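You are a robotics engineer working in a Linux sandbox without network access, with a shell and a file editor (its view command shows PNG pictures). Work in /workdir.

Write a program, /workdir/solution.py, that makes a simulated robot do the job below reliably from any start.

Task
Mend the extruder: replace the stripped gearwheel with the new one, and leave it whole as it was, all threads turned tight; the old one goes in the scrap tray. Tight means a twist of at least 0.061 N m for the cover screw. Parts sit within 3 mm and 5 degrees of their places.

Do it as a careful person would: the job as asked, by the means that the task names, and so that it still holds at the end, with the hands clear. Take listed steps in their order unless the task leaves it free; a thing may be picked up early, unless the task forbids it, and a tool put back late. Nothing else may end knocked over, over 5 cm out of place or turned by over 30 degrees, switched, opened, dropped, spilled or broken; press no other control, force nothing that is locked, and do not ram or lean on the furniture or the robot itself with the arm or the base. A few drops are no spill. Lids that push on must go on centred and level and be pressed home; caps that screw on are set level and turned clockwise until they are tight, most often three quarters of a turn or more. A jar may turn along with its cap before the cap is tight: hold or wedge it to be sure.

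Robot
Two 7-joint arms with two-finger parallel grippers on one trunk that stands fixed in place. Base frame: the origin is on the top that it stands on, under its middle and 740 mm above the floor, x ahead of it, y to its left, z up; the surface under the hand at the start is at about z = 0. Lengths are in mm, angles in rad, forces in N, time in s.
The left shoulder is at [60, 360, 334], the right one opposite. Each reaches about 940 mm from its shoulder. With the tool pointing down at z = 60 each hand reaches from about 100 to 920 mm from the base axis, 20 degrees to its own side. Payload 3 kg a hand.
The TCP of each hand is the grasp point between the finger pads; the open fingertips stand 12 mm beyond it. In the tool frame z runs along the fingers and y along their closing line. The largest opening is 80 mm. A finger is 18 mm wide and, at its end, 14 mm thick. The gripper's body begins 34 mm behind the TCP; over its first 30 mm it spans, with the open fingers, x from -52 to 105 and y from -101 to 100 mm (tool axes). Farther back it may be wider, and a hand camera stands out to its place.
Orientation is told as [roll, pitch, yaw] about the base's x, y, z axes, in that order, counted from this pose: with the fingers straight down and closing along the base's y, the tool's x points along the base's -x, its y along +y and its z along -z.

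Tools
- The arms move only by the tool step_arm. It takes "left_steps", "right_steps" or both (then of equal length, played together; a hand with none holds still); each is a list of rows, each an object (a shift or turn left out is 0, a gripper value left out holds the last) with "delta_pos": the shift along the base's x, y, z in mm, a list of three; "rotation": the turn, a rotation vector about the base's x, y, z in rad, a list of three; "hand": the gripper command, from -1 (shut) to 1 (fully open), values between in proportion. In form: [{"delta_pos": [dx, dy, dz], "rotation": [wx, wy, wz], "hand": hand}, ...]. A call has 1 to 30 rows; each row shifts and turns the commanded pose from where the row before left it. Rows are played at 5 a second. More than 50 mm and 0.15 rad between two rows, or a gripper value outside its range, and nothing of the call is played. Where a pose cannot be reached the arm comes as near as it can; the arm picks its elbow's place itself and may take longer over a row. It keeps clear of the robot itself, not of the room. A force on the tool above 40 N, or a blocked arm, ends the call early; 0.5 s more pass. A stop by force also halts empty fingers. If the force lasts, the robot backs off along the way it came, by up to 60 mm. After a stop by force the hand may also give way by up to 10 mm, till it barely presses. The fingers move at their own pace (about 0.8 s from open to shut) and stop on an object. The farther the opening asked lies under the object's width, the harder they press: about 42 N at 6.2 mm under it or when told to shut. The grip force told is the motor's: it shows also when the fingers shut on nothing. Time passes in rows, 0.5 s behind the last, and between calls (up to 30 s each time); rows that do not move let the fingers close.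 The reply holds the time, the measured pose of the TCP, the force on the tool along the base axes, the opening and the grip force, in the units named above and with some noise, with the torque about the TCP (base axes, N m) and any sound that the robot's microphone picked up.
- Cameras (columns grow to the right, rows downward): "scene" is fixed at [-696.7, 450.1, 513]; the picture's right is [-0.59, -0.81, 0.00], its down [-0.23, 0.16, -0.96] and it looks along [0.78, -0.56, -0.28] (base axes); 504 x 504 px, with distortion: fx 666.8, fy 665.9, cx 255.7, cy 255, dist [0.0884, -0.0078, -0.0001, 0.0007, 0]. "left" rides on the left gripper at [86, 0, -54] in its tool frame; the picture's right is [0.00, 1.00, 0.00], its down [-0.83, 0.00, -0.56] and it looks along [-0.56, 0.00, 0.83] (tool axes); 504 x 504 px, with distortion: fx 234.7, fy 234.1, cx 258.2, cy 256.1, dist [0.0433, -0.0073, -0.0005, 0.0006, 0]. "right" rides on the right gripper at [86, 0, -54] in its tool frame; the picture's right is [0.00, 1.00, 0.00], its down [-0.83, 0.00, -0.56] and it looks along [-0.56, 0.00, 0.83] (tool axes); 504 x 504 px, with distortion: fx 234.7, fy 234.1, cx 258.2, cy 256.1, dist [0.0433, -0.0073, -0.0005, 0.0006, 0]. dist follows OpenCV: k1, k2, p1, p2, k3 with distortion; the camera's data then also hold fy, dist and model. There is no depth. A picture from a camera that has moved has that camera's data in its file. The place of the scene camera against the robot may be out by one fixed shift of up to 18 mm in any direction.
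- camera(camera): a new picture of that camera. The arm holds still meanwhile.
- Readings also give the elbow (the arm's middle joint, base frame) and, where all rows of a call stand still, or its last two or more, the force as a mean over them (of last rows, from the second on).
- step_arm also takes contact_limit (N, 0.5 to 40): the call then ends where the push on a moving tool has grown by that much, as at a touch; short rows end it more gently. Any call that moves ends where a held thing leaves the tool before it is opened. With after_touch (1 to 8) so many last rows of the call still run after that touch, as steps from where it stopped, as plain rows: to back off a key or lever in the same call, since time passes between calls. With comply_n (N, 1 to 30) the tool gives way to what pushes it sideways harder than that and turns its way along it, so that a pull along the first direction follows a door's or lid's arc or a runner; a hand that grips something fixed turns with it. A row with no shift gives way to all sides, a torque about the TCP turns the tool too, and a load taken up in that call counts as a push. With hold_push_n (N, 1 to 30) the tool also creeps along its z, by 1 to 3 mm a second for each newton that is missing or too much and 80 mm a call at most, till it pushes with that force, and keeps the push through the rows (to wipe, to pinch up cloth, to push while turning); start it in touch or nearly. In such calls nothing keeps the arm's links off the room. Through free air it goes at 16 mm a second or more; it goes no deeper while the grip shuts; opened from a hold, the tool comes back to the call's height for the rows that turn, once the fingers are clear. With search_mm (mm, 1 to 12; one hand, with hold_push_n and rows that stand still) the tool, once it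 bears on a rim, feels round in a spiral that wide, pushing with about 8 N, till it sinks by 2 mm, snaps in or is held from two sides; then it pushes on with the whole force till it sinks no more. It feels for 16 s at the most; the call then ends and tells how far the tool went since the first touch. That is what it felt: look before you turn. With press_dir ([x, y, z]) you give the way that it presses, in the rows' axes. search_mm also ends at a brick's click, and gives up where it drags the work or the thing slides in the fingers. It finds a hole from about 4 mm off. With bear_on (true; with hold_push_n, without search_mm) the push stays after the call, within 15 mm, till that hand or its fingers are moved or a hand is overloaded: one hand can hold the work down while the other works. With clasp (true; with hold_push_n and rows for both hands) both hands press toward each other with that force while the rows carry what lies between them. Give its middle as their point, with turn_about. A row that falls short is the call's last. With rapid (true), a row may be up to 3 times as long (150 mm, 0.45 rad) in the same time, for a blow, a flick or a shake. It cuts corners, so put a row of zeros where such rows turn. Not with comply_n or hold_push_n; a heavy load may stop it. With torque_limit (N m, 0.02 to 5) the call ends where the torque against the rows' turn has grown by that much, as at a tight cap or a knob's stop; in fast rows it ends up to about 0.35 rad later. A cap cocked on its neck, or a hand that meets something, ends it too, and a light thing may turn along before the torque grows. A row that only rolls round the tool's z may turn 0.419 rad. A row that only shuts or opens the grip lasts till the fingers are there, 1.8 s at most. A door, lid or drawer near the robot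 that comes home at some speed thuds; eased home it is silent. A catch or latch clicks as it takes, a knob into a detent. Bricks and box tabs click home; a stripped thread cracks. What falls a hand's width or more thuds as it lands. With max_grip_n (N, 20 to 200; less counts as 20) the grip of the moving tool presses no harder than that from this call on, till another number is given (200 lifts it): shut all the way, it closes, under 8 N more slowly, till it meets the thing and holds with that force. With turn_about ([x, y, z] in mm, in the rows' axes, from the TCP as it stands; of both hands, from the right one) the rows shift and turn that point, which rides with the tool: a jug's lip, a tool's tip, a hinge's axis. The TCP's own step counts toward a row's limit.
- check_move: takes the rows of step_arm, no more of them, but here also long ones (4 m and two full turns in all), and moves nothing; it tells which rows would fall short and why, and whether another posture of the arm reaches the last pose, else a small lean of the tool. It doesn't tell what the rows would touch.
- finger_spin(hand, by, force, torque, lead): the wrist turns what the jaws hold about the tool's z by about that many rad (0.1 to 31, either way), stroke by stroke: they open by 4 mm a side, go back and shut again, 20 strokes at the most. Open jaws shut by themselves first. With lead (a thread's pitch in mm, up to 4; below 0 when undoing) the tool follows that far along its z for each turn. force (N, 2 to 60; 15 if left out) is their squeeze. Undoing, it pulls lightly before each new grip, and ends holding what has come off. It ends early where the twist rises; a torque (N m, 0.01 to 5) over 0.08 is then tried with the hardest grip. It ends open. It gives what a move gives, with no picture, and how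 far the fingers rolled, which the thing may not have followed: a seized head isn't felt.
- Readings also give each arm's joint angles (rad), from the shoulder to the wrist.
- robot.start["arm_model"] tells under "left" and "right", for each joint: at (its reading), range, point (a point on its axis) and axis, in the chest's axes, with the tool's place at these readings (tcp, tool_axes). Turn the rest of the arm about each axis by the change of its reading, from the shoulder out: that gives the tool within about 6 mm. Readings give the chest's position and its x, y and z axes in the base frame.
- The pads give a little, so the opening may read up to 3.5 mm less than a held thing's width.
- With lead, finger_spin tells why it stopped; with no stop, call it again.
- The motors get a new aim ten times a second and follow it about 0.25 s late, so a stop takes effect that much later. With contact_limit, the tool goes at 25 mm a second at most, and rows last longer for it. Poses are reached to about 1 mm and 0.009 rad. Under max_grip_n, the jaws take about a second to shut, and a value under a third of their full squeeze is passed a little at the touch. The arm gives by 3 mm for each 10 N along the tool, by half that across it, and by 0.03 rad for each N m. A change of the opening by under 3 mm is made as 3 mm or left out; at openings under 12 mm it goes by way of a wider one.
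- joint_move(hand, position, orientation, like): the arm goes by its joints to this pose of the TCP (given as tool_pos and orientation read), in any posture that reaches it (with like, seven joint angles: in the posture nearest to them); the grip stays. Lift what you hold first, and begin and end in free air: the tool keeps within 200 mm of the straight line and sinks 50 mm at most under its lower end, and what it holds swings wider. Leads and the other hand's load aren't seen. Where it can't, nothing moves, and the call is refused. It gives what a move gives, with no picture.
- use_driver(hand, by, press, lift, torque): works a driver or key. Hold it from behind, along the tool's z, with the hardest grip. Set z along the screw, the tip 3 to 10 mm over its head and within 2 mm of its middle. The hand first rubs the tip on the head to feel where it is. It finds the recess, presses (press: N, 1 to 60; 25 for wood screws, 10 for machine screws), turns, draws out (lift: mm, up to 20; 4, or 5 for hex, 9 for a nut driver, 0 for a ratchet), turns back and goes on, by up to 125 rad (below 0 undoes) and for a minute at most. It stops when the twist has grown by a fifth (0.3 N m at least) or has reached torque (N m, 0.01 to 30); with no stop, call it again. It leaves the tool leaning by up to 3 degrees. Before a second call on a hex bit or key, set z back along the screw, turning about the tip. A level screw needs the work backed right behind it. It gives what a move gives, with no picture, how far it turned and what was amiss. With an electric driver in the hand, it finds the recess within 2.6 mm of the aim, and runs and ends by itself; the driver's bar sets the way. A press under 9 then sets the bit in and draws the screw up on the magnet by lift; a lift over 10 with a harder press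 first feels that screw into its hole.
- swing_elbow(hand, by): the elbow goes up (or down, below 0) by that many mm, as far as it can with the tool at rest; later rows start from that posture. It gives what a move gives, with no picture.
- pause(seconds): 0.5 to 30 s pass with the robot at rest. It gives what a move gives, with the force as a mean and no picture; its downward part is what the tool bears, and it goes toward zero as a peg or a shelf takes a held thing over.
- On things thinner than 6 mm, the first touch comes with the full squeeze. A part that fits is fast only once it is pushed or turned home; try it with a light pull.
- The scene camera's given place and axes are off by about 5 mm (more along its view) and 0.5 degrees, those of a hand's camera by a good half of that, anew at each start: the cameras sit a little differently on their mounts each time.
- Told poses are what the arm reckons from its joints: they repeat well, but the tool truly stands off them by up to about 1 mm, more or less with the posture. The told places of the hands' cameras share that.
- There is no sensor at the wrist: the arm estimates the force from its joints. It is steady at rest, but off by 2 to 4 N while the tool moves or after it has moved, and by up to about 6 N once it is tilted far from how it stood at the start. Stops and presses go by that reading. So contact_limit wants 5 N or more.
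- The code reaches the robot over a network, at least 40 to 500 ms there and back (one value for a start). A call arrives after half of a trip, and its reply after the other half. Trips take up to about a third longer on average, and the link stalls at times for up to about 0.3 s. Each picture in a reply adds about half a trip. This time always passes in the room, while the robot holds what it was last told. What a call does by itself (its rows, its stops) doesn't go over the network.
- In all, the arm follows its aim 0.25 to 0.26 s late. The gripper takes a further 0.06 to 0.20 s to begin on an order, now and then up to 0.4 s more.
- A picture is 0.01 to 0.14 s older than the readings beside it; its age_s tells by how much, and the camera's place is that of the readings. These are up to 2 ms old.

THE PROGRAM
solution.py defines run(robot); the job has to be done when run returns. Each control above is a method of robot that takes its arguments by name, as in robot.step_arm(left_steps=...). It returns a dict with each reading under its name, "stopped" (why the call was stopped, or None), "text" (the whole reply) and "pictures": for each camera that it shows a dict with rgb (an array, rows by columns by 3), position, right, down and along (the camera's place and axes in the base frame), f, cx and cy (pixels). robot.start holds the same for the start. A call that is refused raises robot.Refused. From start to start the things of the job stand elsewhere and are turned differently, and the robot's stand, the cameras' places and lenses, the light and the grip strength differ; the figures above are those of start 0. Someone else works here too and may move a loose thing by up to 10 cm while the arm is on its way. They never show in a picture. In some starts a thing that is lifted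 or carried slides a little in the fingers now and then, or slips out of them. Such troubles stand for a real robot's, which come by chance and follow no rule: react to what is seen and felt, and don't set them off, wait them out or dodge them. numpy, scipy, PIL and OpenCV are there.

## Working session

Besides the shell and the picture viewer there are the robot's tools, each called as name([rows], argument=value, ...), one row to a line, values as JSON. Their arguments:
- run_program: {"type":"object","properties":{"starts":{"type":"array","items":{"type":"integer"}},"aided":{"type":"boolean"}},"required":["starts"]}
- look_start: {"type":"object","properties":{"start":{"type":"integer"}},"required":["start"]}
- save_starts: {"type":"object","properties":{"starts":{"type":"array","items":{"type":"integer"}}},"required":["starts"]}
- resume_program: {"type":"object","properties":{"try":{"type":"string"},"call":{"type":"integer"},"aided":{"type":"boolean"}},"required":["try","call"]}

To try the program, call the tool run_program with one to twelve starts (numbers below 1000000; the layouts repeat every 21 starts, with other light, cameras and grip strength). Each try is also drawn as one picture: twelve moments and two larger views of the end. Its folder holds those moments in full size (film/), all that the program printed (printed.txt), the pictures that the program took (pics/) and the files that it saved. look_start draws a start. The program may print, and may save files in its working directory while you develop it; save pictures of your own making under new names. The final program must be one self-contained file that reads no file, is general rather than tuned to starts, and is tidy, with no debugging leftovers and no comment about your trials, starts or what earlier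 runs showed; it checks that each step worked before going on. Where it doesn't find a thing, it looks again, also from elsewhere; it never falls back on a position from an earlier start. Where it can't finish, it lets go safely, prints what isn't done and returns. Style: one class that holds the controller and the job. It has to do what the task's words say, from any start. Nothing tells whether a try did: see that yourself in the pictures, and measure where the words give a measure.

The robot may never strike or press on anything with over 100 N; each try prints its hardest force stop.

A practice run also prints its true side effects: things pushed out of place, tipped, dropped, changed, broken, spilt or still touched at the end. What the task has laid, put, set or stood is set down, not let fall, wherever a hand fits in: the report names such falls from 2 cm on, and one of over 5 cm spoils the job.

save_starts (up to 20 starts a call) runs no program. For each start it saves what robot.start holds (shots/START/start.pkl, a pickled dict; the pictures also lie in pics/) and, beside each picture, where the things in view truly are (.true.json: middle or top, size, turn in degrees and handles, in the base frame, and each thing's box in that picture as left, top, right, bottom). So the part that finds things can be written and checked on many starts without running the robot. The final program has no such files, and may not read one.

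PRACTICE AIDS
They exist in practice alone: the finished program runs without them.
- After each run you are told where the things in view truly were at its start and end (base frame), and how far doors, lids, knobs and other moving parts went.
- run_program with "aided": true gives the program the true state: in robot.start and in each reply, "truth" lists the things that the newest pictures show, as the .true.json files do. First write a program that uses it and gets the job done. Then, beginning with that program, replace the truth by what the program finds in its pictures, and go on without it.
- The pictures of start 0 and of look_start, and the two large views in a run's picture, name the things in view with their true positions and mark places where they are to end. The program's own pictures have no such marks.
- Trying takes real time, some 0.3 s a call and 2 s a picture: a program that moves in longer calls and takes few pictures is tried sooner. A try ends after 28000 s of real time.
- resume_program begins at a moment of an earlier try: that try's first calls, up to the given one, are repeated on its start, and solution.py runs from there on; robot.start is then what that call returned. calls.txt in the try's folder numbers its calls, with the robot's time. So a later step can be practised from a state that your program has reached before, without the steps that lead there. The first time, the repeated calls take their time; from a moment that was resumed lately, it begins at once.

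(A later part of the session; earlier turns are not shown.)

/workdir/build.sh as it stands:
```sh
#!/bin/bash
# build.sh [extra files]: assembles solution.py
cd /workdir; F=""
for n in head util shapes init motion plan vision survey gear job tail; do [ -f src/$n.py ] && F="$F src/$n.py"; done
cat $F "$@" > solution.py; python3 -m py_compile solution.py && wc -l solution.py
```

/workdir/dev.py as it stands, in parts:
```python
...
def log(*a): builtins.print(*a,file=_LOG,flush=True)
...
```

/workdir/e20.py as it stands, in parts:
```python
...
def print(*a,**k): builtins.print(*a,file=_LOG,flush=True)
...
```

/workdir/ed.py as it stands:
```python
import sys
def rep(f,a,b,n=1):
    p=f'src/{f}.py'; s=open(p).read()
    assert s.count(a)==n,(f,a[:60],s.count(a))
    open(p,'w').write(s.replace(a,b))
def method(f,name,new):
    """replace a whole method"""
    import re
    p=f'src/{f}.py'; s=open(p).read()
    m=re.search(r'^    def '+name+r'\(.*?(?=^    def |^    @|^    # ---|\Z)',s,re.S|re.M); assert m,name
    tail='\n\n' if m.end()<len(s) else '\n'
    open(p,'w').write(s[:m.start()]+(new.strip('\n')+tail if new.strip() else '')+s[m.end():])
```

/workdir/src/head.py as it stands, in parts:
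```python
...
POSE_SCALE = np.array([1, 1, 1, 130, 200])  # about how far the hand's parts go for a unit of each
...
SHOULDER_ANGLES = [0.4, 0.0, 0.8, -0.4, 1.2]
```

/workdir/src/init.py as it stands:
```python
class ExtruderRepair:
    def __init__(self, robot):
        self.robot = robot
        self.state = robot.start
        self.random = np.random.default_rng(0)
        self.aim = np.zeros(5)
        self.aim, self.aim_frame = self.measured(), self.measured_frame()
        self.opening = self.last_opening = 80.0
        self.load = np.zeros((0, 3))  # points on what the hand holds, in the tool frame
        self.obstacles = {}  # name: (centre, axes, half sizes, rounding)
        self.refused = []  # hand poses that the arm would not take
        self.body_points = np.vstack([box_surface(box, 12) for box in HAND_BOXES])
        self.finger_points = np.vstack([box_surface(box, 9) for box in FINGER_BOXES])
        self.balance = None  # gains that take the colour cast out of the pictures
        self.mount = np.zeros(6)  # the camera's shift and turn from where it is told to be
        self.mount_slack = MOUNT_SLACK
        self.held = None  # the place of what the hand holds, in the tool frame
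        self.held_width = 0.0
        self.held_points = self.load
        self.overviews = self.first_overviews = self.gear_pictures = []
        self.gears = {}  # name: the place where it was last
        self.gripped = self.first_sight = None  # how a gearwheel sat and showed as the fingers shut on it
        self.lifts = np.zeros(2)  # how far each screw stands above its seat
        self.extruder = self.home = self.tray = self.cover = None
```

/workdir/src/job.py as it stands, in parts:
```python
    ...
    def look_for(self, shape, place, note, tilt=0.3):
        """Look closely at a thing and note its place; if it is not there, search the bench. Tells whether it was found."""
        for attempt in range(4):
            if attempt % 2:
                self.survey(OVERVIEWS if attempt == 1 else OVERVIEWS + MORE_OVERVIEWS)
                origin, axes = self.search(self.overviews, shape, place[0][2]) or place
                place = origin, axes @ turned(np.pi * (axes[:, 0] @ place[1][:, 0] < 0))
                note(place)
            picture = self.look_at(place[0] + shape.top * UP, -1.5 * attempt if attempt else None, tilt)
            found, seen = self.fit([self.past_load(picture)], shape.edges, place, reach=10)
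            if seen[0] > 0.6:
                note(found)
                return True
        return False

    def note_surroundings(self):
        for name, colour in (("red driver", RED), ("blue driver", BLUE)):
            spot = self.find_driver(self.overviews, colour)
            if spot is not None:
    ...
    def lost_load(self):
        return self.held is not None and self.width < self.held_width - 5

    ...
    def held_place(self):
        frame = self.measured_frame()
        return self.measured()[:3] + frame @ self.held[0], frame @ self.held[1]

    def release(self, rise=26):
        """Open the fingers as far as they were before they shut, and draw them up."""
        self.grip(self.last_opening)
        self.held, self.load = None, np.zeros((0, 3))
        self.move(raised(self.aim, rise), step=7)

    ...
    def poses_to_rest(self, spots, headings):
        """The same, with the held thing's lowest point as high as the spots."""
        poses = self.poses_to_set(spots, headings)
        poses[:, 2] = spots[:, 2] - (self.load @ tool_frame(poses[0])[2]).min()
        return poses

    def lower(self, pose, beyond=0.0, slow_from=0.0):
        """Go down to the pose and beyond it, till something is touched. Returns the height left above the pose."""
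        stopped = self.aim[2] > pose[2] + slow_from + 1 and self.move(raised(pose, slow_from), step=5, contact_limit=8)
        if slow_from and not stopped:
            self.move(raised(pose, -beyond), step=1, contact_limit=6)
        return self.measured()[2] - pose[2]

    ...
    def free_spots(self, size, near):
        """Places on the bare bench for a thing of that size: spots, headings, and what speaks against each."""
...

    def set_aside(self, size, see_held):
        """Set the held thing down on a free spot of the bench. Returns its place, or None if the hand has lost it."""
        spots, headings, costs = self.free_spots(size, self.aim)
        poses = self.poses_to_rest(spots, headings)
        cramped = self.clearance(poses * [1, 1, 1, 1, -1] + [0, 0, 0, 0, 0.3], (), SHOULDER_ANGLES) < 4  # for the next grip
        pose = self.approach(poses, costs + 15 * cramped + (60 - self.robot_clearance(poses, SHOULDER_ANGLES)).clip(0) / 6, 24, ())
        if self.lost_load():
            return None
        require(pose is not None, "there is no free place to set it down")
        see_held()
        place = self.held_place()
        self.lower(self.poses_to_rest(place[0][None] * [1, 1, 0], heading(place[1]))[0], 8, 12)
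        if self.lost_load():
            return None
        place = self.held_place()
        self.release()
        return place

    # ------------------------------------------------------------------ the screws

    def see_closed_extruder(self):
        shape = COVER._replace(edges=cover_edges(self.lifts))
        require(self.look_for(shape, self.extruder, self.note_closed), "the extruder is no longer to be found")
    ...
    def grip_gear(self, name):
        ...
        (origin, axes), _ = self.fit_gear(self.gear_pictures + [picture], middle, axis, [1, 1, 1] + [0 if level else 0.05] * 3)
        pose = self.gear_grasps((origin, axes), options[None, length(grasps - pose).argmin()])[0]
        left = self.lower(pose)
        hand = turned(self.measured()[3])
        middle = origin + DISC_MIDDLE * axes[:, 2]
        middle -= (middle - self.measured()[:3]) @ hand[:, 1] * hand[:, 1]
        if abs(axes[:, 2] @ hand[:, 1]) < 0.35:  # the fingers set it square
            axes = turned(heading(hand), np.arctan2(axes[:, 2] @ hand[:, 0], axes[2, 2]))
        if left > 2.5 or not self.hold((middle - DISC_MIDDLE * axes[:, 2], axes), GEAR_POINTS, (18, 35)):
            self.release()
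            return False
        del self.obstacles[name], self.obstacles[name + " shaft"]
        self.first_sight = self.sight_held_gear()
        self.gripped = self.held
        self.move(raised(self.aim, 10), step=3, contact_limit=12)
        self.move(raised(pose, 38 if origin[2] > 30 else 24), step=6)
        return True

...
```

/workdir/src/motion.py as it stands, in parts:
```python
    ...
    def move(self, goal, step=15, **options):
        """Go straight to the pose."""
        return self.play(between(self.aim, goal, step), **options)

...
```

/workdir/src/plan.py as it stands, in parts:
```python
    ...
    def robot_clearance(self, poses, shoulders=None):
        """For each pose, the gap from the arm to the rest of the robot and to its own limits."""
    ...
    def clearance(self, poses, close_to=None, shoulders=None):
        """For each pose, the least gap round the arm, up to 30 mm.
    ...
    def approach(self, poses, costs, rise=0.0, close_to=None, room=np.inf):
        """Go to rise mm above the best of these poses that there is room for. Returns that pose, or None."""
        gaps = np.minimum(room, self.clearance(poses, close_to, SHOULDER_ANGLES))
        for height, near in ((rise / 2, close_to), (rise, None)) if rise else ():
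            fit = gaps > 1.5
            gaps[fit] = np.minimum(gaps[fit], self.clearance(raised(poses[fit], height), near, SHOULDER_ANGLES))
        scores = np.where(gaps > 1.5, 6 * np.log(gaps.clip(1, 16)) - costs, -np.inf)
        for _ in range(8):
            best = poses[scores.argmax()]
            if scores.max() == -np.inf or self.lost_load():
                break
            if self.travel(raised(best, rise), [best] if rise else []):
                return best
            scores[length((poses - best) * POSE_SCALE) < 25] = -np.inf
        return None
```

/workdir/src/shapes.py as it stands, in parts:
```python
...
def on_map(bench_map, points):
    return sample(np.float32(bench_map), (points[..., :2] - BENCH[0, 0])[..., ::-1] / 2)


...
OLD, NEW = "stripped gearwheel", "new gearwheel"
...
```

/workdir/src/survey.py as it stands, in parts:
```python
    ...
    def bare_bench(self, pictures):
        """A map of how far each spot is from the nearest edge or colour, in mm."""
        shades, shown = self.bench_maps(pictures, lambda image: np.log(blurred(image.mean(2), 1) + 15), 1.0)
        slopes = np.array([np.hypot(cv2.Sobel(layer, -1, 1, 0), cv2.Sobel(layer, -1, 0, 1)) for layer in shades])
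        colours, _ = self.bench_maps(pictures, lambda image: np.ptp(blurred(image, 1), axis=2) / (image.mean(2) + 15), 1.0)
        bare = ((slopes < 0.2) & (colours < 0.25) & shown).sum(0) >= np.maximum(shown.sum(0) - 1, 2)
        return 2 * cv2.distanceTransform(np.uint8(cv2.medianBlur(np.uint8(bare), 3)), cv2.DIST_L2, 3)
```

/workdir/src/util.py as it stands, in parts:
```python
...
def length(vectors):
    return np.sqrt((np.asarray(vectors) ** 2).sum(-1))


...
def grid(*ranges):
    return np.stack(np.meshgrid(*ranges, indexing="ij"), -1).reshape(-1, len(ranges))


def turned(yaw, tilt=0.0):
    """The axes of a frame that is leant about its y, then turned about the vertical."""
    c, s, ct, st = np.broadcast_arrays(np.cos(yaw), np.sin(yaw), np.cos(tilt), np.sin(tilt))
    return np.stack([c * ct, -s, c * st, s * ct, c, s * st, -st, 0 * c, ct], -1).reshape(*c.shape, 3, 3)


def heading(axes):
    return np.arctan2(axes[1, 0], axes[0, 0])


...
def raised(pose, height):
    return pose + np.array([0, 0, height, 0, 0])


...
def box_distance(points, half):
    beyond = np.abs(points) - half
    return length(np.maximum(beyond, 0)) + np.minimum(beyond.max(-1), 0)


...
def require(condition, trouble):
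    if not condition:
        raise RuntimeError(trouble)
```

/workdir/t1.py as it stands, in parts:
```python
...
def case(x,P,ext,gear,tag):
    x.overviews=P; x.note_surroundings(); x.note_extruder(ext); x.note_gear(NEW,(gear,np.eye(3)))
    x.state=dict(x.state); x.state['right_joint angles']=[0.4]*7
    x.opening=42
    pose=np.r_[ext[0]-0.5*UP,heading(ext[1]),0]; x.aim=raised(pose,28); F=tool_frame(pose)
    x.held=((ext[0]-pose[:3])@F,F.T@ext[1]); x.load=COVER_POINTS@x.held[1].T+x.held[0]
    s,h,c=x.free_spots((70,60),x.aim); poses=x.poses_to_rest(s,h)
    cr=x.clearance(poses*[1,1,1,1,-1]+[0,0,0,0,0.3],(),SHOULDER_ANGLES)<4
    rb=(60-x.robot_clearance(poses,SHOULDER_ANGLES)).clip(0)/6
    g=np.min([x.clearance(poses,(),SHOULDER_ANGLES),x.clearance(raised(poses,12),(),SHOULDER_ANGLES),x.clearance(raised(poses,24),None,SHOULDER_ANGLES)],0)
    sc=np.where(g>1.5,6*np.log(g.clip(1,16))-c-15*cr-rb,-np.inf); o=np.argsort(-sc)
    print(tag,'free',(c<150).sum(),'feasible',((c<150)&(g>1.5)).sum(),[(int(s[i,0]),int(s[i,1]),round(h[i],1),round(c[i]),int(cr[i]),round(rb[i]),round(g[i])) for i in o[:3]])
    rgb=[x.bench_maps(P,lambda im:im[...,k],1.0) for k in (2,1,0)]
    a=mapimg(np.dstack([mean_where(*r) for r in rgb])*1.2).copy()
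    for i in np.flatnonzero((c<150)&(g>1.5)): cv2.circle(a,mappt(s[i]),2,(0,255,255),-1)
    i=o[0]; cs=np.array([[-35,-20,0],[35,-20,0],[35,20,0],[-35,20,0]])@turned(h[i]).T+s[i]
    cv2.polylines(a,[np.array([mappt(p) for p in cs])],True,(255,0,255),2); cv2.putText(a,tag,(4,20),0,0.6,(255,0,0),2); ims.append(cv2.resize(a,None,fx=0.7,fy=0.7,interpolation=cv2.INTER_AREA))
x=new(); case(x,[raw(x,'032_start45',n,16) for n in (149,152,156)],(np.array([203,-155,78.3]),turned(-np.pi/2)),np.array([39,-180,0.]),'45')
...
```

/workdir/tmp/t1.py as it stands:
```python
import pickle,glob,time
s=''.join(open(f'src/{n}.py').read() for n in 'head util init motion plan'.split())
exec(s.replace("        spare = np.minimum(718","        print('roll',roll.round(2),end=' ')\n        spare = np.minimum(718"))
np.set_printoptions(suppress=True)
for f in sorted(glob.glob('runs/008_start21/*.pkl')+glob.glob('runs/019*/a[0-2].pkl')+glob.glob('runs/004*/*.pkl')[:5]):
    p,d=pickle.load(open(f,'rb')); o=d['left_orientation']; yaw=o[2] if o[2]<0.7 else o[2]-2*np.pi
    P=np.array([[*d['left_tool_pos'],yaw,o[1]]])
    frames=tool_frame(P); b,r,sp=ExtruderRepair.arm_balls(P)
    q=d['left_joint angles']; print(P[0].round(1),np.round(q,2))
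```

View /workdir/tmp/m.png

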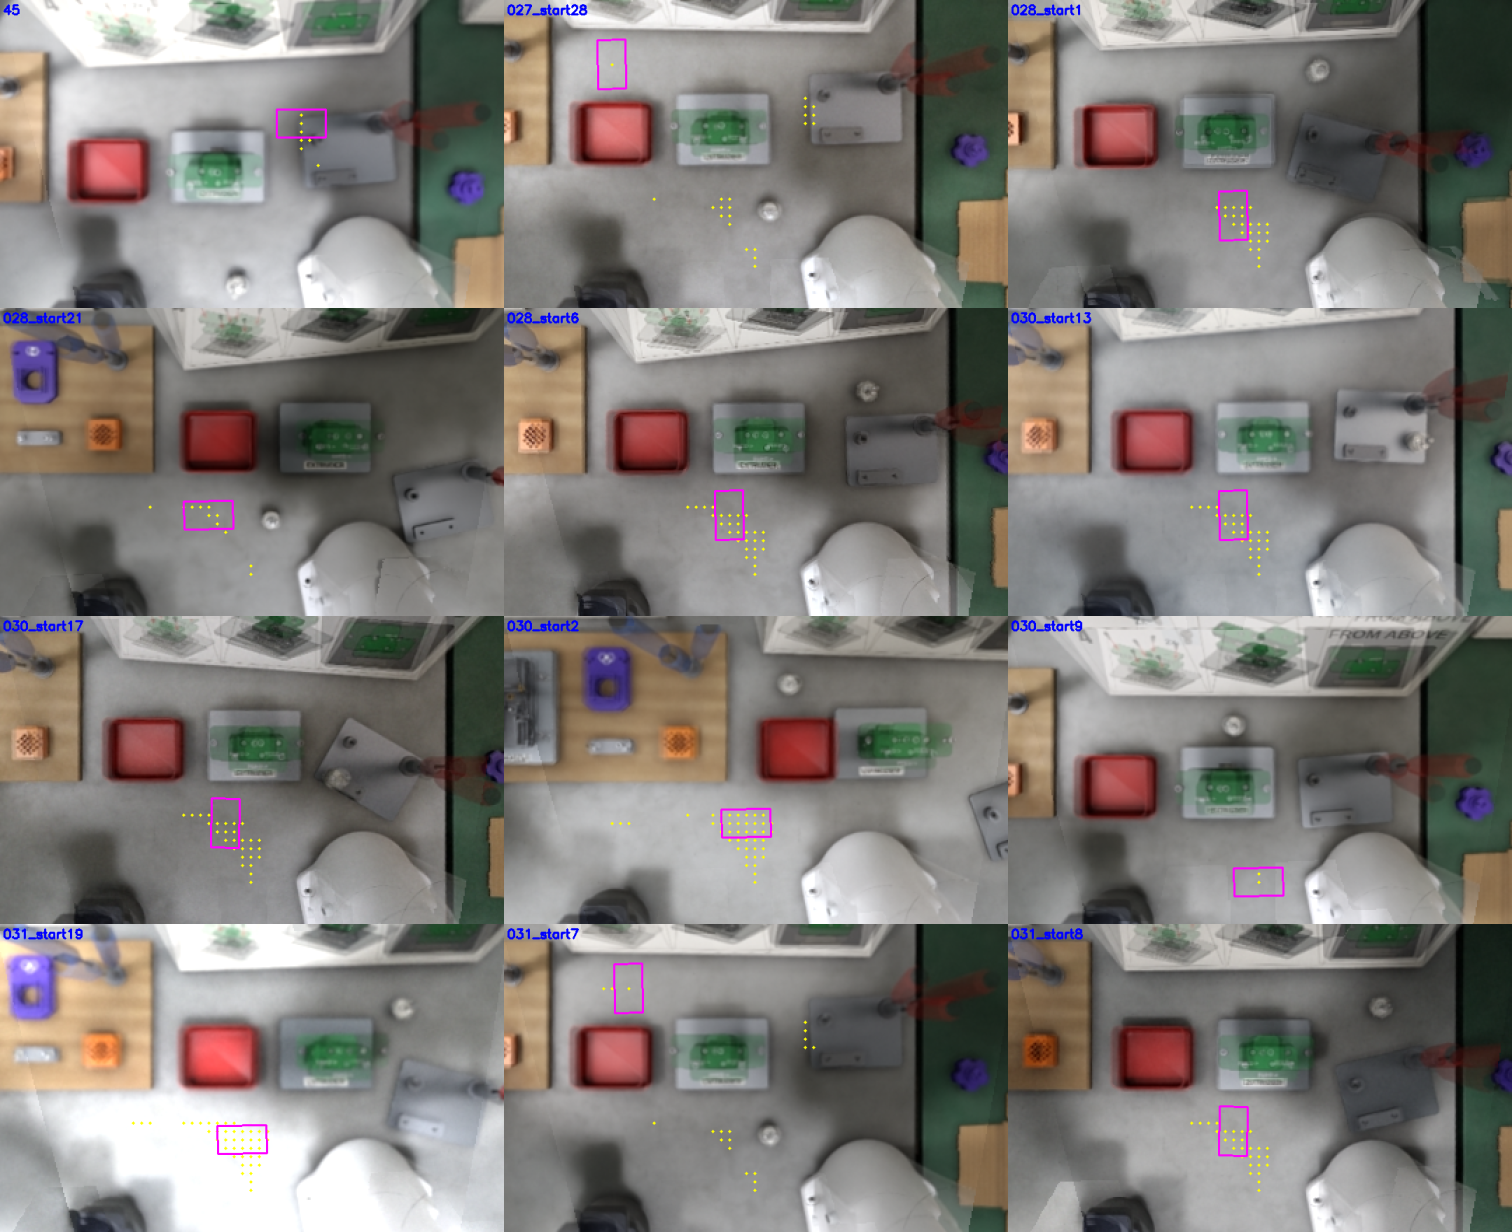

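```bash
cd /workdir; python3 - <<'E'
from ed import *
method('job','free_spots','''    def free_spots(self, size):
        """Hand poses that would rest the held thing, which needs that much room, on the bare bench, and what speaks against each."""
        spots = grid(np.arange(30, 400, 8), np.arange(-450, 100, 8), [0], heading(self.extruder[1]) + np.arange(8) * np.pi / 4)
        spots, headings = spots[:, :3], spots[:, 3]
        poses = self.poses_to_rest(spots, headings)
        corners = grid(np.linspace(-0.5, 0.5, 7) * size[0], np.linspace(-0.5, 0.5, 5) * size[1], [0.0])
        points = corners @ turned(headings).transpose(0, 2, 1) + spots[:, None]
        free = on_map(self.bare_bench(self.overviews), points).min(1)
        room = self.robot_clearance(poses, SHOULDER_ANGLES)
        costs = length((spots - self.aim[:3])[:, :2]) / 25 - 0.6 * free.clip(0, 15) + 200 * (free < 1) + (60 - room).clip(0) / 6
        for name, wanted in ((NEW, 130), ("leaflet", 90), ("red driver socket", 110), ("blue driver socket", 110)):
            if name in self.obstacles:
                centre, axes, half, _ = self.obstacles[name]
                costs += (wanted - box_distance((spots - centre) @ axes, half)).clip(0) / 5
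        best = np.argsort(costs + 1000 * (room < 4))[:2500]
        taken = np.min([box_distance((points[best] - centre) @ axes, half).min(1) - rounding
                        for centre, axes, half, rounding in self.obstacles.values()], 0)
        return poses[best[taken > 10]], costs[best[taken > 10]]
''')
method('job','set_aside','''    def set_aside(self, size, see_held):
        """Set the held thing down on a free spot of the bench. Returns its place, or None if the hand has lost it."""
        poses, costs = self.free_spots(size)
        costs += 15 * (self.clearance(poses * [1, 1, 1, 1, -1] + [0, 0, 0, 0, 0.3], (), SHOULDER_ANGLES) < 4)  # for the next grip
        for tries_left in (2, 1, 0):
            pose = self.approach(poses, costs, 24, ())
            if self.lost_load():
                return None
            require(pose is not None, "there is no free place to set it down")
            see_held()
            origin, axes = self.held_place()
            on_something = self.lower(self.poses_to_rest(origin[None] * [1, 1, 0], heading(axes))[0], 8, 12) > 2.8
            if self.lost_load():
                return None
            if not (on_something and tries_left):
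                break
            costs += 100 * (length((poses - pose)[:, :2]) < 50)
            self.move(raised(self.aim, 24), step=6)
        place = self.held_place()
        self.release()
        return place
''')
s=open('t1.py').read()
a=s.index("    s,h,c=x.free_spots"); b=s.index("    cr=x.clearance")
s=s[:a]+"    t0=time.process_time(); poses,c=x.free_spots((70,60)); s=poses[:,:3]*[1,1,0]; h=poses[:,3]; t1=time.process_time()\n"+s[b:]
s=s.replace("-15*cr-rb","-15*cr").replace("print(tag,","print(tag,'cpu %.1f %.1f'%(t1-t0,time.process_time()-t1),len(c),").replace("round(h[i],1)","float(round(h[i],1))")
open('t1.py','w').write(s)
E
python3 t1.py
```

```text
45 cpu 0.5 0.1 68 free 52 feasible 1 [(302, -226, 0.0, 11, 0, 0, 20), (302, -58, -1.6, 9, 1, 0, -30), (302, -42, -1.6, 9, 1, 0, -30)]
027_start28 cpu 0.5 0.3 180 free 132 feasible 72 [(166, 94, -1.6, 9, 0, 0, 24), (150, 94, -2.3, 10, 0, 0, 24), (158, 94, -3.1, 10, 0, 0, 24)]
028_start1 cpu 0.5 0.5 398 free 397 feasible 187 [(126, -178, -2.4, 3, 0, 7, 16), (134, -162, 0.0, 3, 0, 8, 14), (126, -170, -2.4, 4, 0, 8, 14)]
028_start21 cpu 0.5 0.3 232 free 122 feasible 119 [(166, 94, -3.1, 15, 0, 0, 24), (150, 94, -2.3, 15, 0, 0, 24), (166, 94, 0.0, 15, 0, 0, 24)]
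028_start6 cpu 0.5 0.4 255 free 253 feasible 187 [(126, -178, -2.4, 3, 0, 7, 16), (142, -162, 0.0, 4, 0, 7, 20), (134, -162, 0.0, 4, 0, 8, 14)]
030_start13 cpu 0.5 0.6 405 free 404 feasible 221 [(126, -178, -2.3, 3, 0, 7, 16), (142, -162, 0.0, 3, 0, 7, 20), (142, -170, 0.0, 4, 0, 7, 15)]
030_start17 cpu 0.5 0.4 265 free 265 feasible 188 [(126, -178, -2.4, 3, 0, 7, 16), (142, -162, -0.0, 3, 0, 7, 20), (142, -154, -0.0, 4, 0, 8, 15)]
030_start2 cpu 0.5 1.1 1309 free 533 feasible 533 [(142, -186, -1.6, 4, 0, 4, 24), (142, -186, -2.4, 4, 0, 4, 24), (142, -194, -1.6, 4, 0, 5, 21)]
030_start9 cpu 0.5 0.1 92 free 26 feasible 14 [(70, -194, -1.6, 5, 1, 9, 7), (70, -202, -1.6, 6, 1, 9, 6), (38, -202, -1.6, 7, 1, 9, 7)]
031_start19 cpu 0.5 0.3 399 free 394 feasible 392 [(134, -186, -1.6, 3, 0, 5, 24), (142, -178, -1.6, 3, 0, 5, 20), (142, -186, -1.6, 3, 0, 4, 20)]
031_start7 cpu 0.5 0.3 151 free 103 feasible 48 [(350, 6, 0.0, 15, 0, 0, 18), (142, -146, 0.0, 16, 0, 8, 10), (150, -146, 0.0, 20, 0, 7, 16)]
031_start8 cpu 0.5 0.4 284 free 281 feasible 214 [(126, -178, -2.4, 3, 0, 7, 15), (142, -162, -0.0, 4, 0, 7, 20), (134, -162, -0.0, 4, 0, 8, 14)]
```

View /workdir/tmp/m.png

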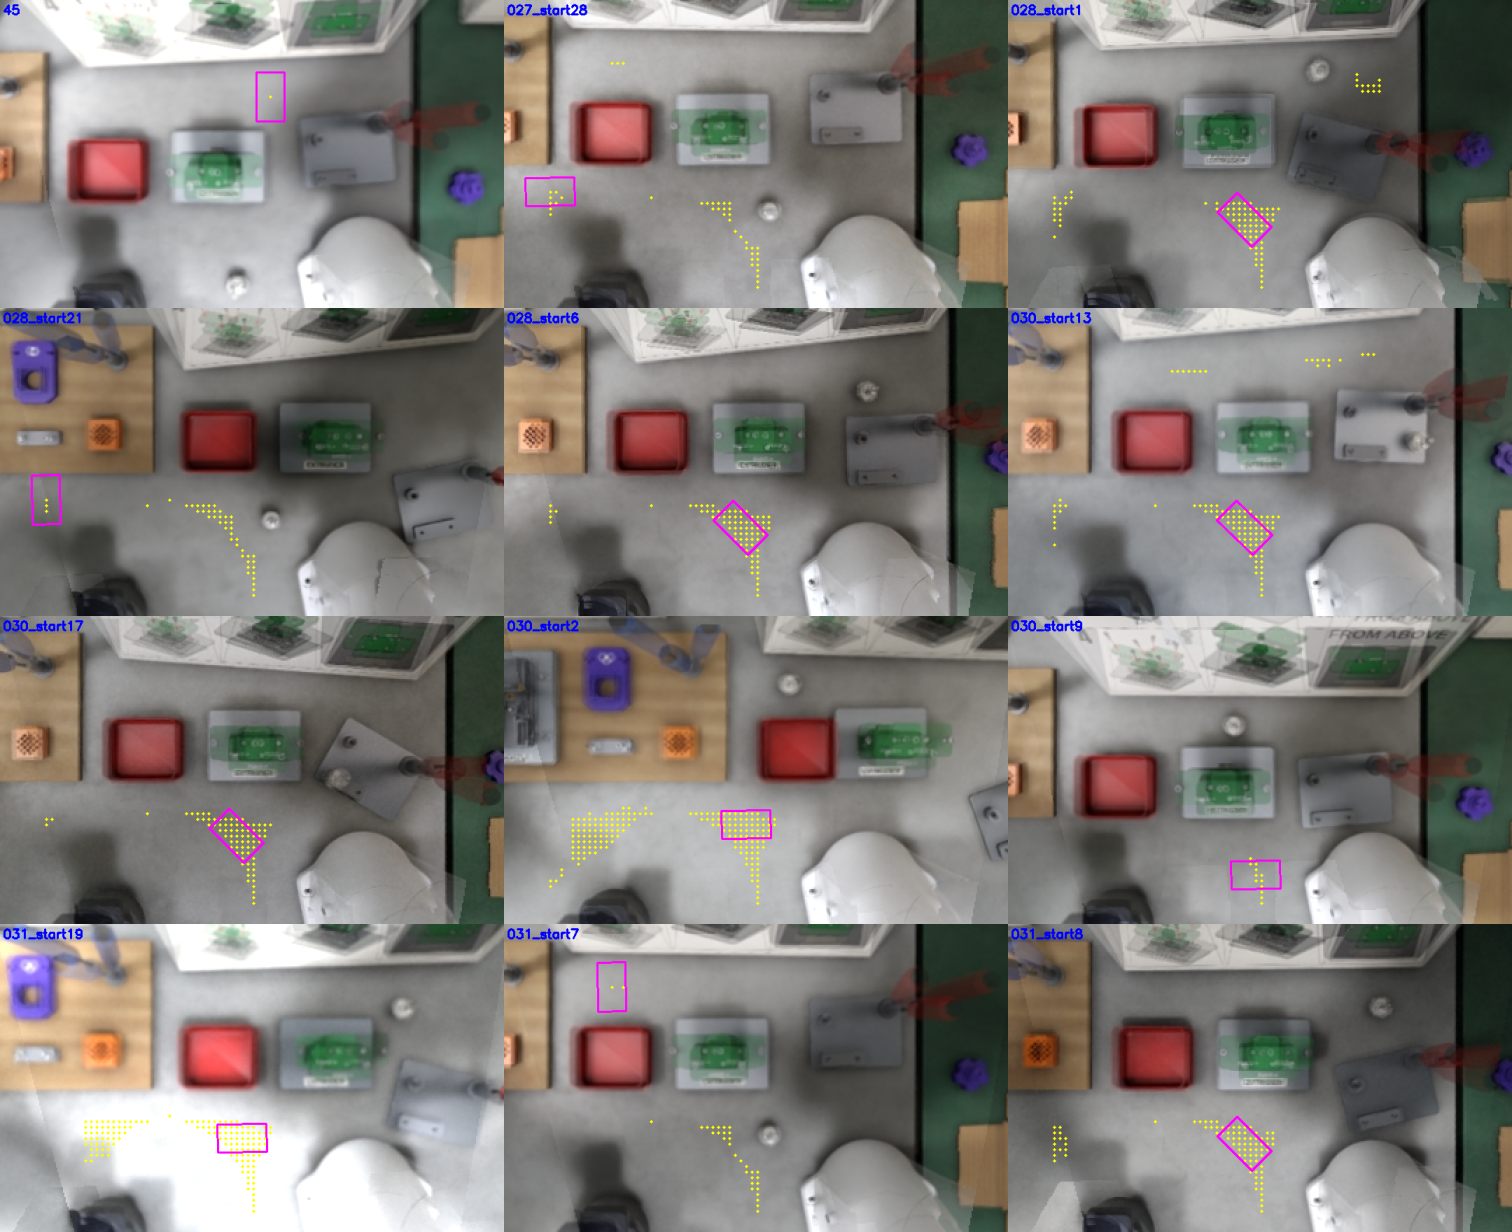

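```bash
cd /workdir; python3 - <<'E'
from ed import *
method('job','free_spots','''    def free_spots(self, size):
        """Hand poses that would rest the held thing on the bare bench with that much room, and what speaks against each."""
        def gaps(points, names=self.obstacles):
            return np.min([box_distance((points - centre) @ axes, half) - rounding
                           for centre, axes, half, rounding in map(self.obstacles.get, names)], 0)

        spots = grid(np.arange(30, 400, 8), np.arange(-450, 100, 8), [0], heading(self.extruder[1]) + np.arange(8) * np.pi / 4)
        spots, headings = np.hsplit(spots[gaps(spots[:, :3]) > 30], [3])
        poses = self.poses_to_rest(spots, headings[:, 0])
        footprints = grid(*np.linspace(-0.5, 0.5, 7) * np.c_[[*size]], [0]) @ turned(headings[:, 0]).transpose(0, 2, 1)
        free = on_map(self.bare_bench(self.overviews), spots[:, None] + 0.8 * footprints).min(1)
        room = self.robot_clearance(poses, SHOULDER_ANGLES)
        costs = length((spots - self.aim[:3])[:, :2]) / 20 - 0.6 * free.clip(0, 20) + 200 * (free < 1) + (60 - room).clip(0) / 6
        for name, wanted in ((NEW, 120), ("leaflet", 90), ("red driver socket", 100), ("blue driver socket", 100)):
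            if name in self.obstacles:
                costs += (wanted - gaps(spots, [name])).clip(0) / 5
        best = np.argsort(costs + 1000 * (room < 4))[:2000]
        best = best[gaps(spots[best, None] + footprints[best]).min(1) > 10]
        return poses[best], costs[best]
''')
E
python3 t1.py
```

```text
45 cpu 0.5 0.9 641 free 170 feasible 18 [(302, -226, 0.0, 8, 0, 0, 20), (302, -218, 0.0, 9, 0, 0, 13), (294, -50, 0.0, 11, 0, 0, 20)]
027_start28 cpu 0.5 1.4 812 free 308 feasible 169 [(166, 94, -1.6, 10, 0, 0, 24), (158, 94, -2.3, 11, 0, 0, 24), (150, 86, -3.1, 12, 0, 0, 24)]
028_start1 cpu 0.5 0.9 938 free 602 feasible 286 [(126, -178, -2.4, 1, 0, 7, 16), (134, -170, -2.4, 2, 0, 7, 16), (134, -162, 0.0, 1, 0, 8, 14)]
028_start21 cpu 0.5 1.8 1528 free 226 feasible 223 [(174, 62, -3.1, 18, 0, 0, 24), (150, -138, -1.6, 16, 0, 8, 11), (166, 94, -1.6, 18, 0, 0, 24)]
028_start6 cpu 0.5 1.5 1160 free 339 feasible 251 [(142, -162, 0.0, 1, 0, 7, 20), (126, -178, -2.4, 1, 0, 7, 16), (142, -154, 0.0, 2, 0, 8, 15)]
030_start13 cpu 0.5 1.3 902 free 643 feasible 334 [(142, -162, 0.0, 1, 0, 7, 20), (126, -178, -2.3, 1, 0, 7, 16), (142, -170, 0.0, 1, 0, 7, 15)]
030_start17 cpu 0.5 1.6 1190 free 385 feasible 273 [(142, -162, -0.0, 1, 0, 7, 20), (126, -178, -2.4, 1, 0, 7, 16), (142, -170, -0.0, 2, 0, 8, 14)]
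030_start2 cpu 0.5 1.5 1799 free 785 feasible 784 [(142, -186, -1.6, 3, 0, 4, 24), (142, -186, -2.4, 3, 0, 4, 24), (142, -194, -1.6, 3, 0, 5, 21)]
030_start9 cpu 0.4 0.7 813 free 63 feasible 24 [(70, -194, -1.6, 4, 1, 9, 7), (86, -194, -2.4, 5, 1, 9, 8), (70, -202, -1.6, 4, 1, 9, 6)]
031_start19 cpu 0.5 1.4 1376 free 606 feasible 579 [(142, -186, -1.6, 0, 0, 4, 20), (142, -186, -2.4, 1, 0, 4, 21), (134, -186, -1.6, 1, 0, 5, 24)]
031_start7 cpu 0.5 1.3 768 free 238 feasible 111 [(158, 94, -3.1, 11, 0, 0, 24), (150, 94, -3.1, 11, 0, 0, 24), (142, 94, -3.1, 11, 0, 0, 24)]
031_start8 cpu 0.5 1.3 1103 free 311 feasible 230 [(126, -178, -2.4, 1, 0, 7, 15), (142, -162, -0.0, 2, 0, 7, 20), (134, -162, -0.0, 2, 0, 8, 14)]
```

View /workdir/tmp/m.png

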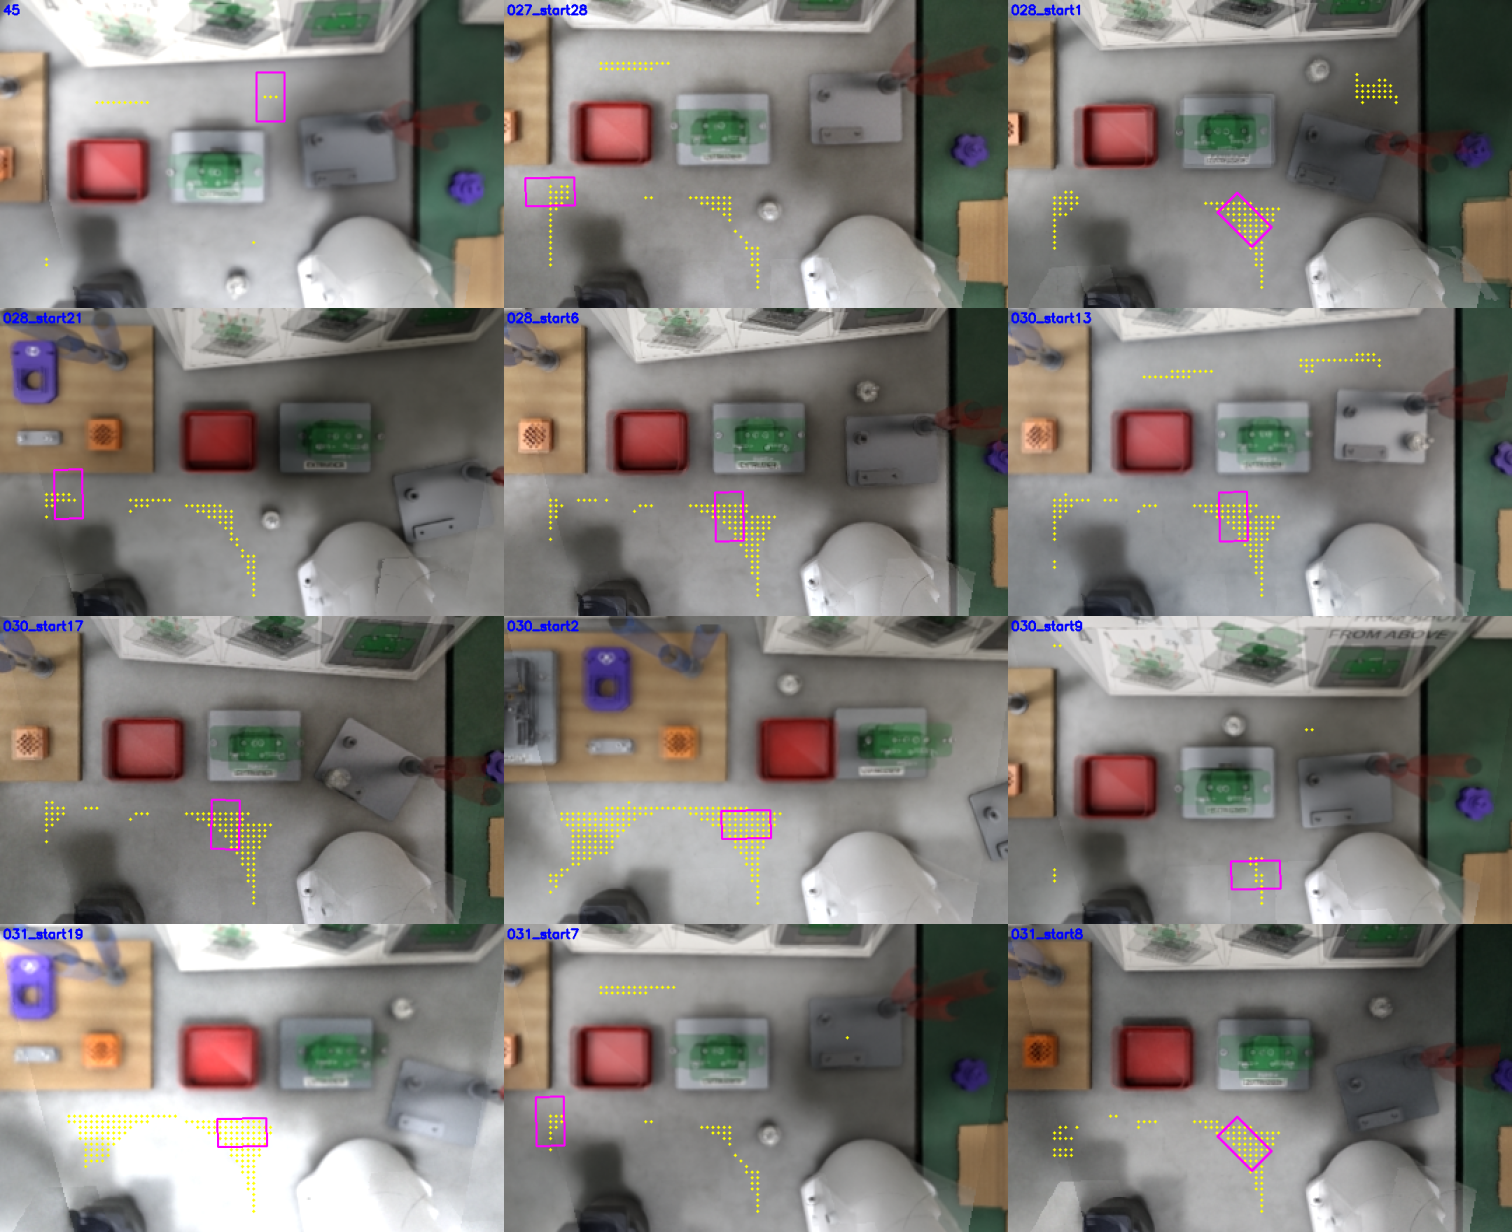

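```bash
cd /workdir; python3 - <<'E'
from ed import *
rep('job',"spots[:, None] + 0.8 * footprints","spots[:, None] + 0.85 * footprints")
rep('job',"/ 20 - 0.6 * free.clip(0, 20) + 200 * (free < 1) + (60 - room).clip(0) / 6","/ 18 - 4 * np.log(free.clip(1, 20)) + 200 * (free < 1) + (60 - room).clip(0) / 6")
rep('init',"        self.refused = []  # hand poses that the arm would not take\n","        self.refused = []  # hand poses that the arm would not take\n        self.failed = []  # hand poses at which a grip came to nothing\n")
rep('plan',"        for _ in range(8):\n            best = poses[scores.argmax()]","        for pose in self.failed:\n            scores -= 8 * (length((poses - pose) * POSE_SCALE) < 50)\n        for _ in range(8):\n            best = poses[scores.argmax()]")
rep('job',"""                return True
            self.release()
        return False

    def see_held_cover""","""                return True
            self.failed.append(pose)
            self.release()
        return False

    def see_held_cover""")
rep('job',"""GEAR_POINTS, (18, 35)):
            self.release()""","""GEAR_POINTS, (18, 35)):
            self.failed.append(pose)
            self.release()""")
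E
python3 t1.py | cut -c1-110; ./build.sh dev.py
```

```text
45 cpu 0.5 0.9 641 free 124 feasible 14 [(302, -226, 0.0, 6, 0, 0, 20), (302, -218, 0.0, 8, 0, 0, 13), (294, -
027_start28 cpu 0.5 1.4 826 free 254 feasible 139 [(166, 94, -1.6, 8, 0, 0, 24), (158, 94, -1.6, 9, 0, 1, 24),
028_start1 cpu 0.5 0.9 921 free 558 feasible 262 [(126, -178, -2.4, 2, 0, 7, 16), (142, -162, 0.0, 2, 0, 7, 20
028_start21 cpu 0.5 1.7 1505 free 193 feasible 190 [(150, -146, 0.0, 18, 0, 7, 16), (150, -138, -1.6, 16, 0, 8
028_start6 cpu 0.5 1.7 1137 free 315 feasible 231 [(142, -162, 0.0, 2, 0, 7, 20), (126, -178, -2.4, 2, 0, 7, 1
030_start13 cpu 0.5 1.5 945 free 539 feasible 284 [(142, -162, 0.0, 2, 0, 7, 20), (126, -178, -2.3, 2, 0, 7, 1
030_start17 cpu 0.5 1.7 1175 free 335 feasible 243 [(142, -162, -0.0, 2, 0, 7, 20), (126, -178, -2.4, 2, 0, 7,
030_start2 cpu 0.6 1.7 1774 free 700 feasible 699 [(150, -186, -2.4, 4, 0, 3, 17), (142, -186, -1.6, 4, 0, 4, 
030_start9 cpu 0.5 0.7 813 free 48 feasible 16 [(86, -194, -2.4, 5, 1, 9, 8), (70, -194, -1.6, 4, 1, 9, 7), (7
031_start19 cpu 0.5 1.4 1312 free 530 feasible 504 [(142, -186, -1.6, 1, 0, 4, 20), (142, -186, -2.4, 2, 0, 4,
031_start7 cpu 0.5 1.3 768 free 188 feasible 82 [(158, 94, -3.1, 10, 0, 0, 24), (150, 94, -3.1, 11, 0, 0, 24),
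031_start8 cpu 0.5 1.3 1074 free 280 feasible 205 [(126, -178, -2.4, 2, 0, 7, 15), (142, -162, -0.0, 2, 0, 7, 
1608 solution.py
```

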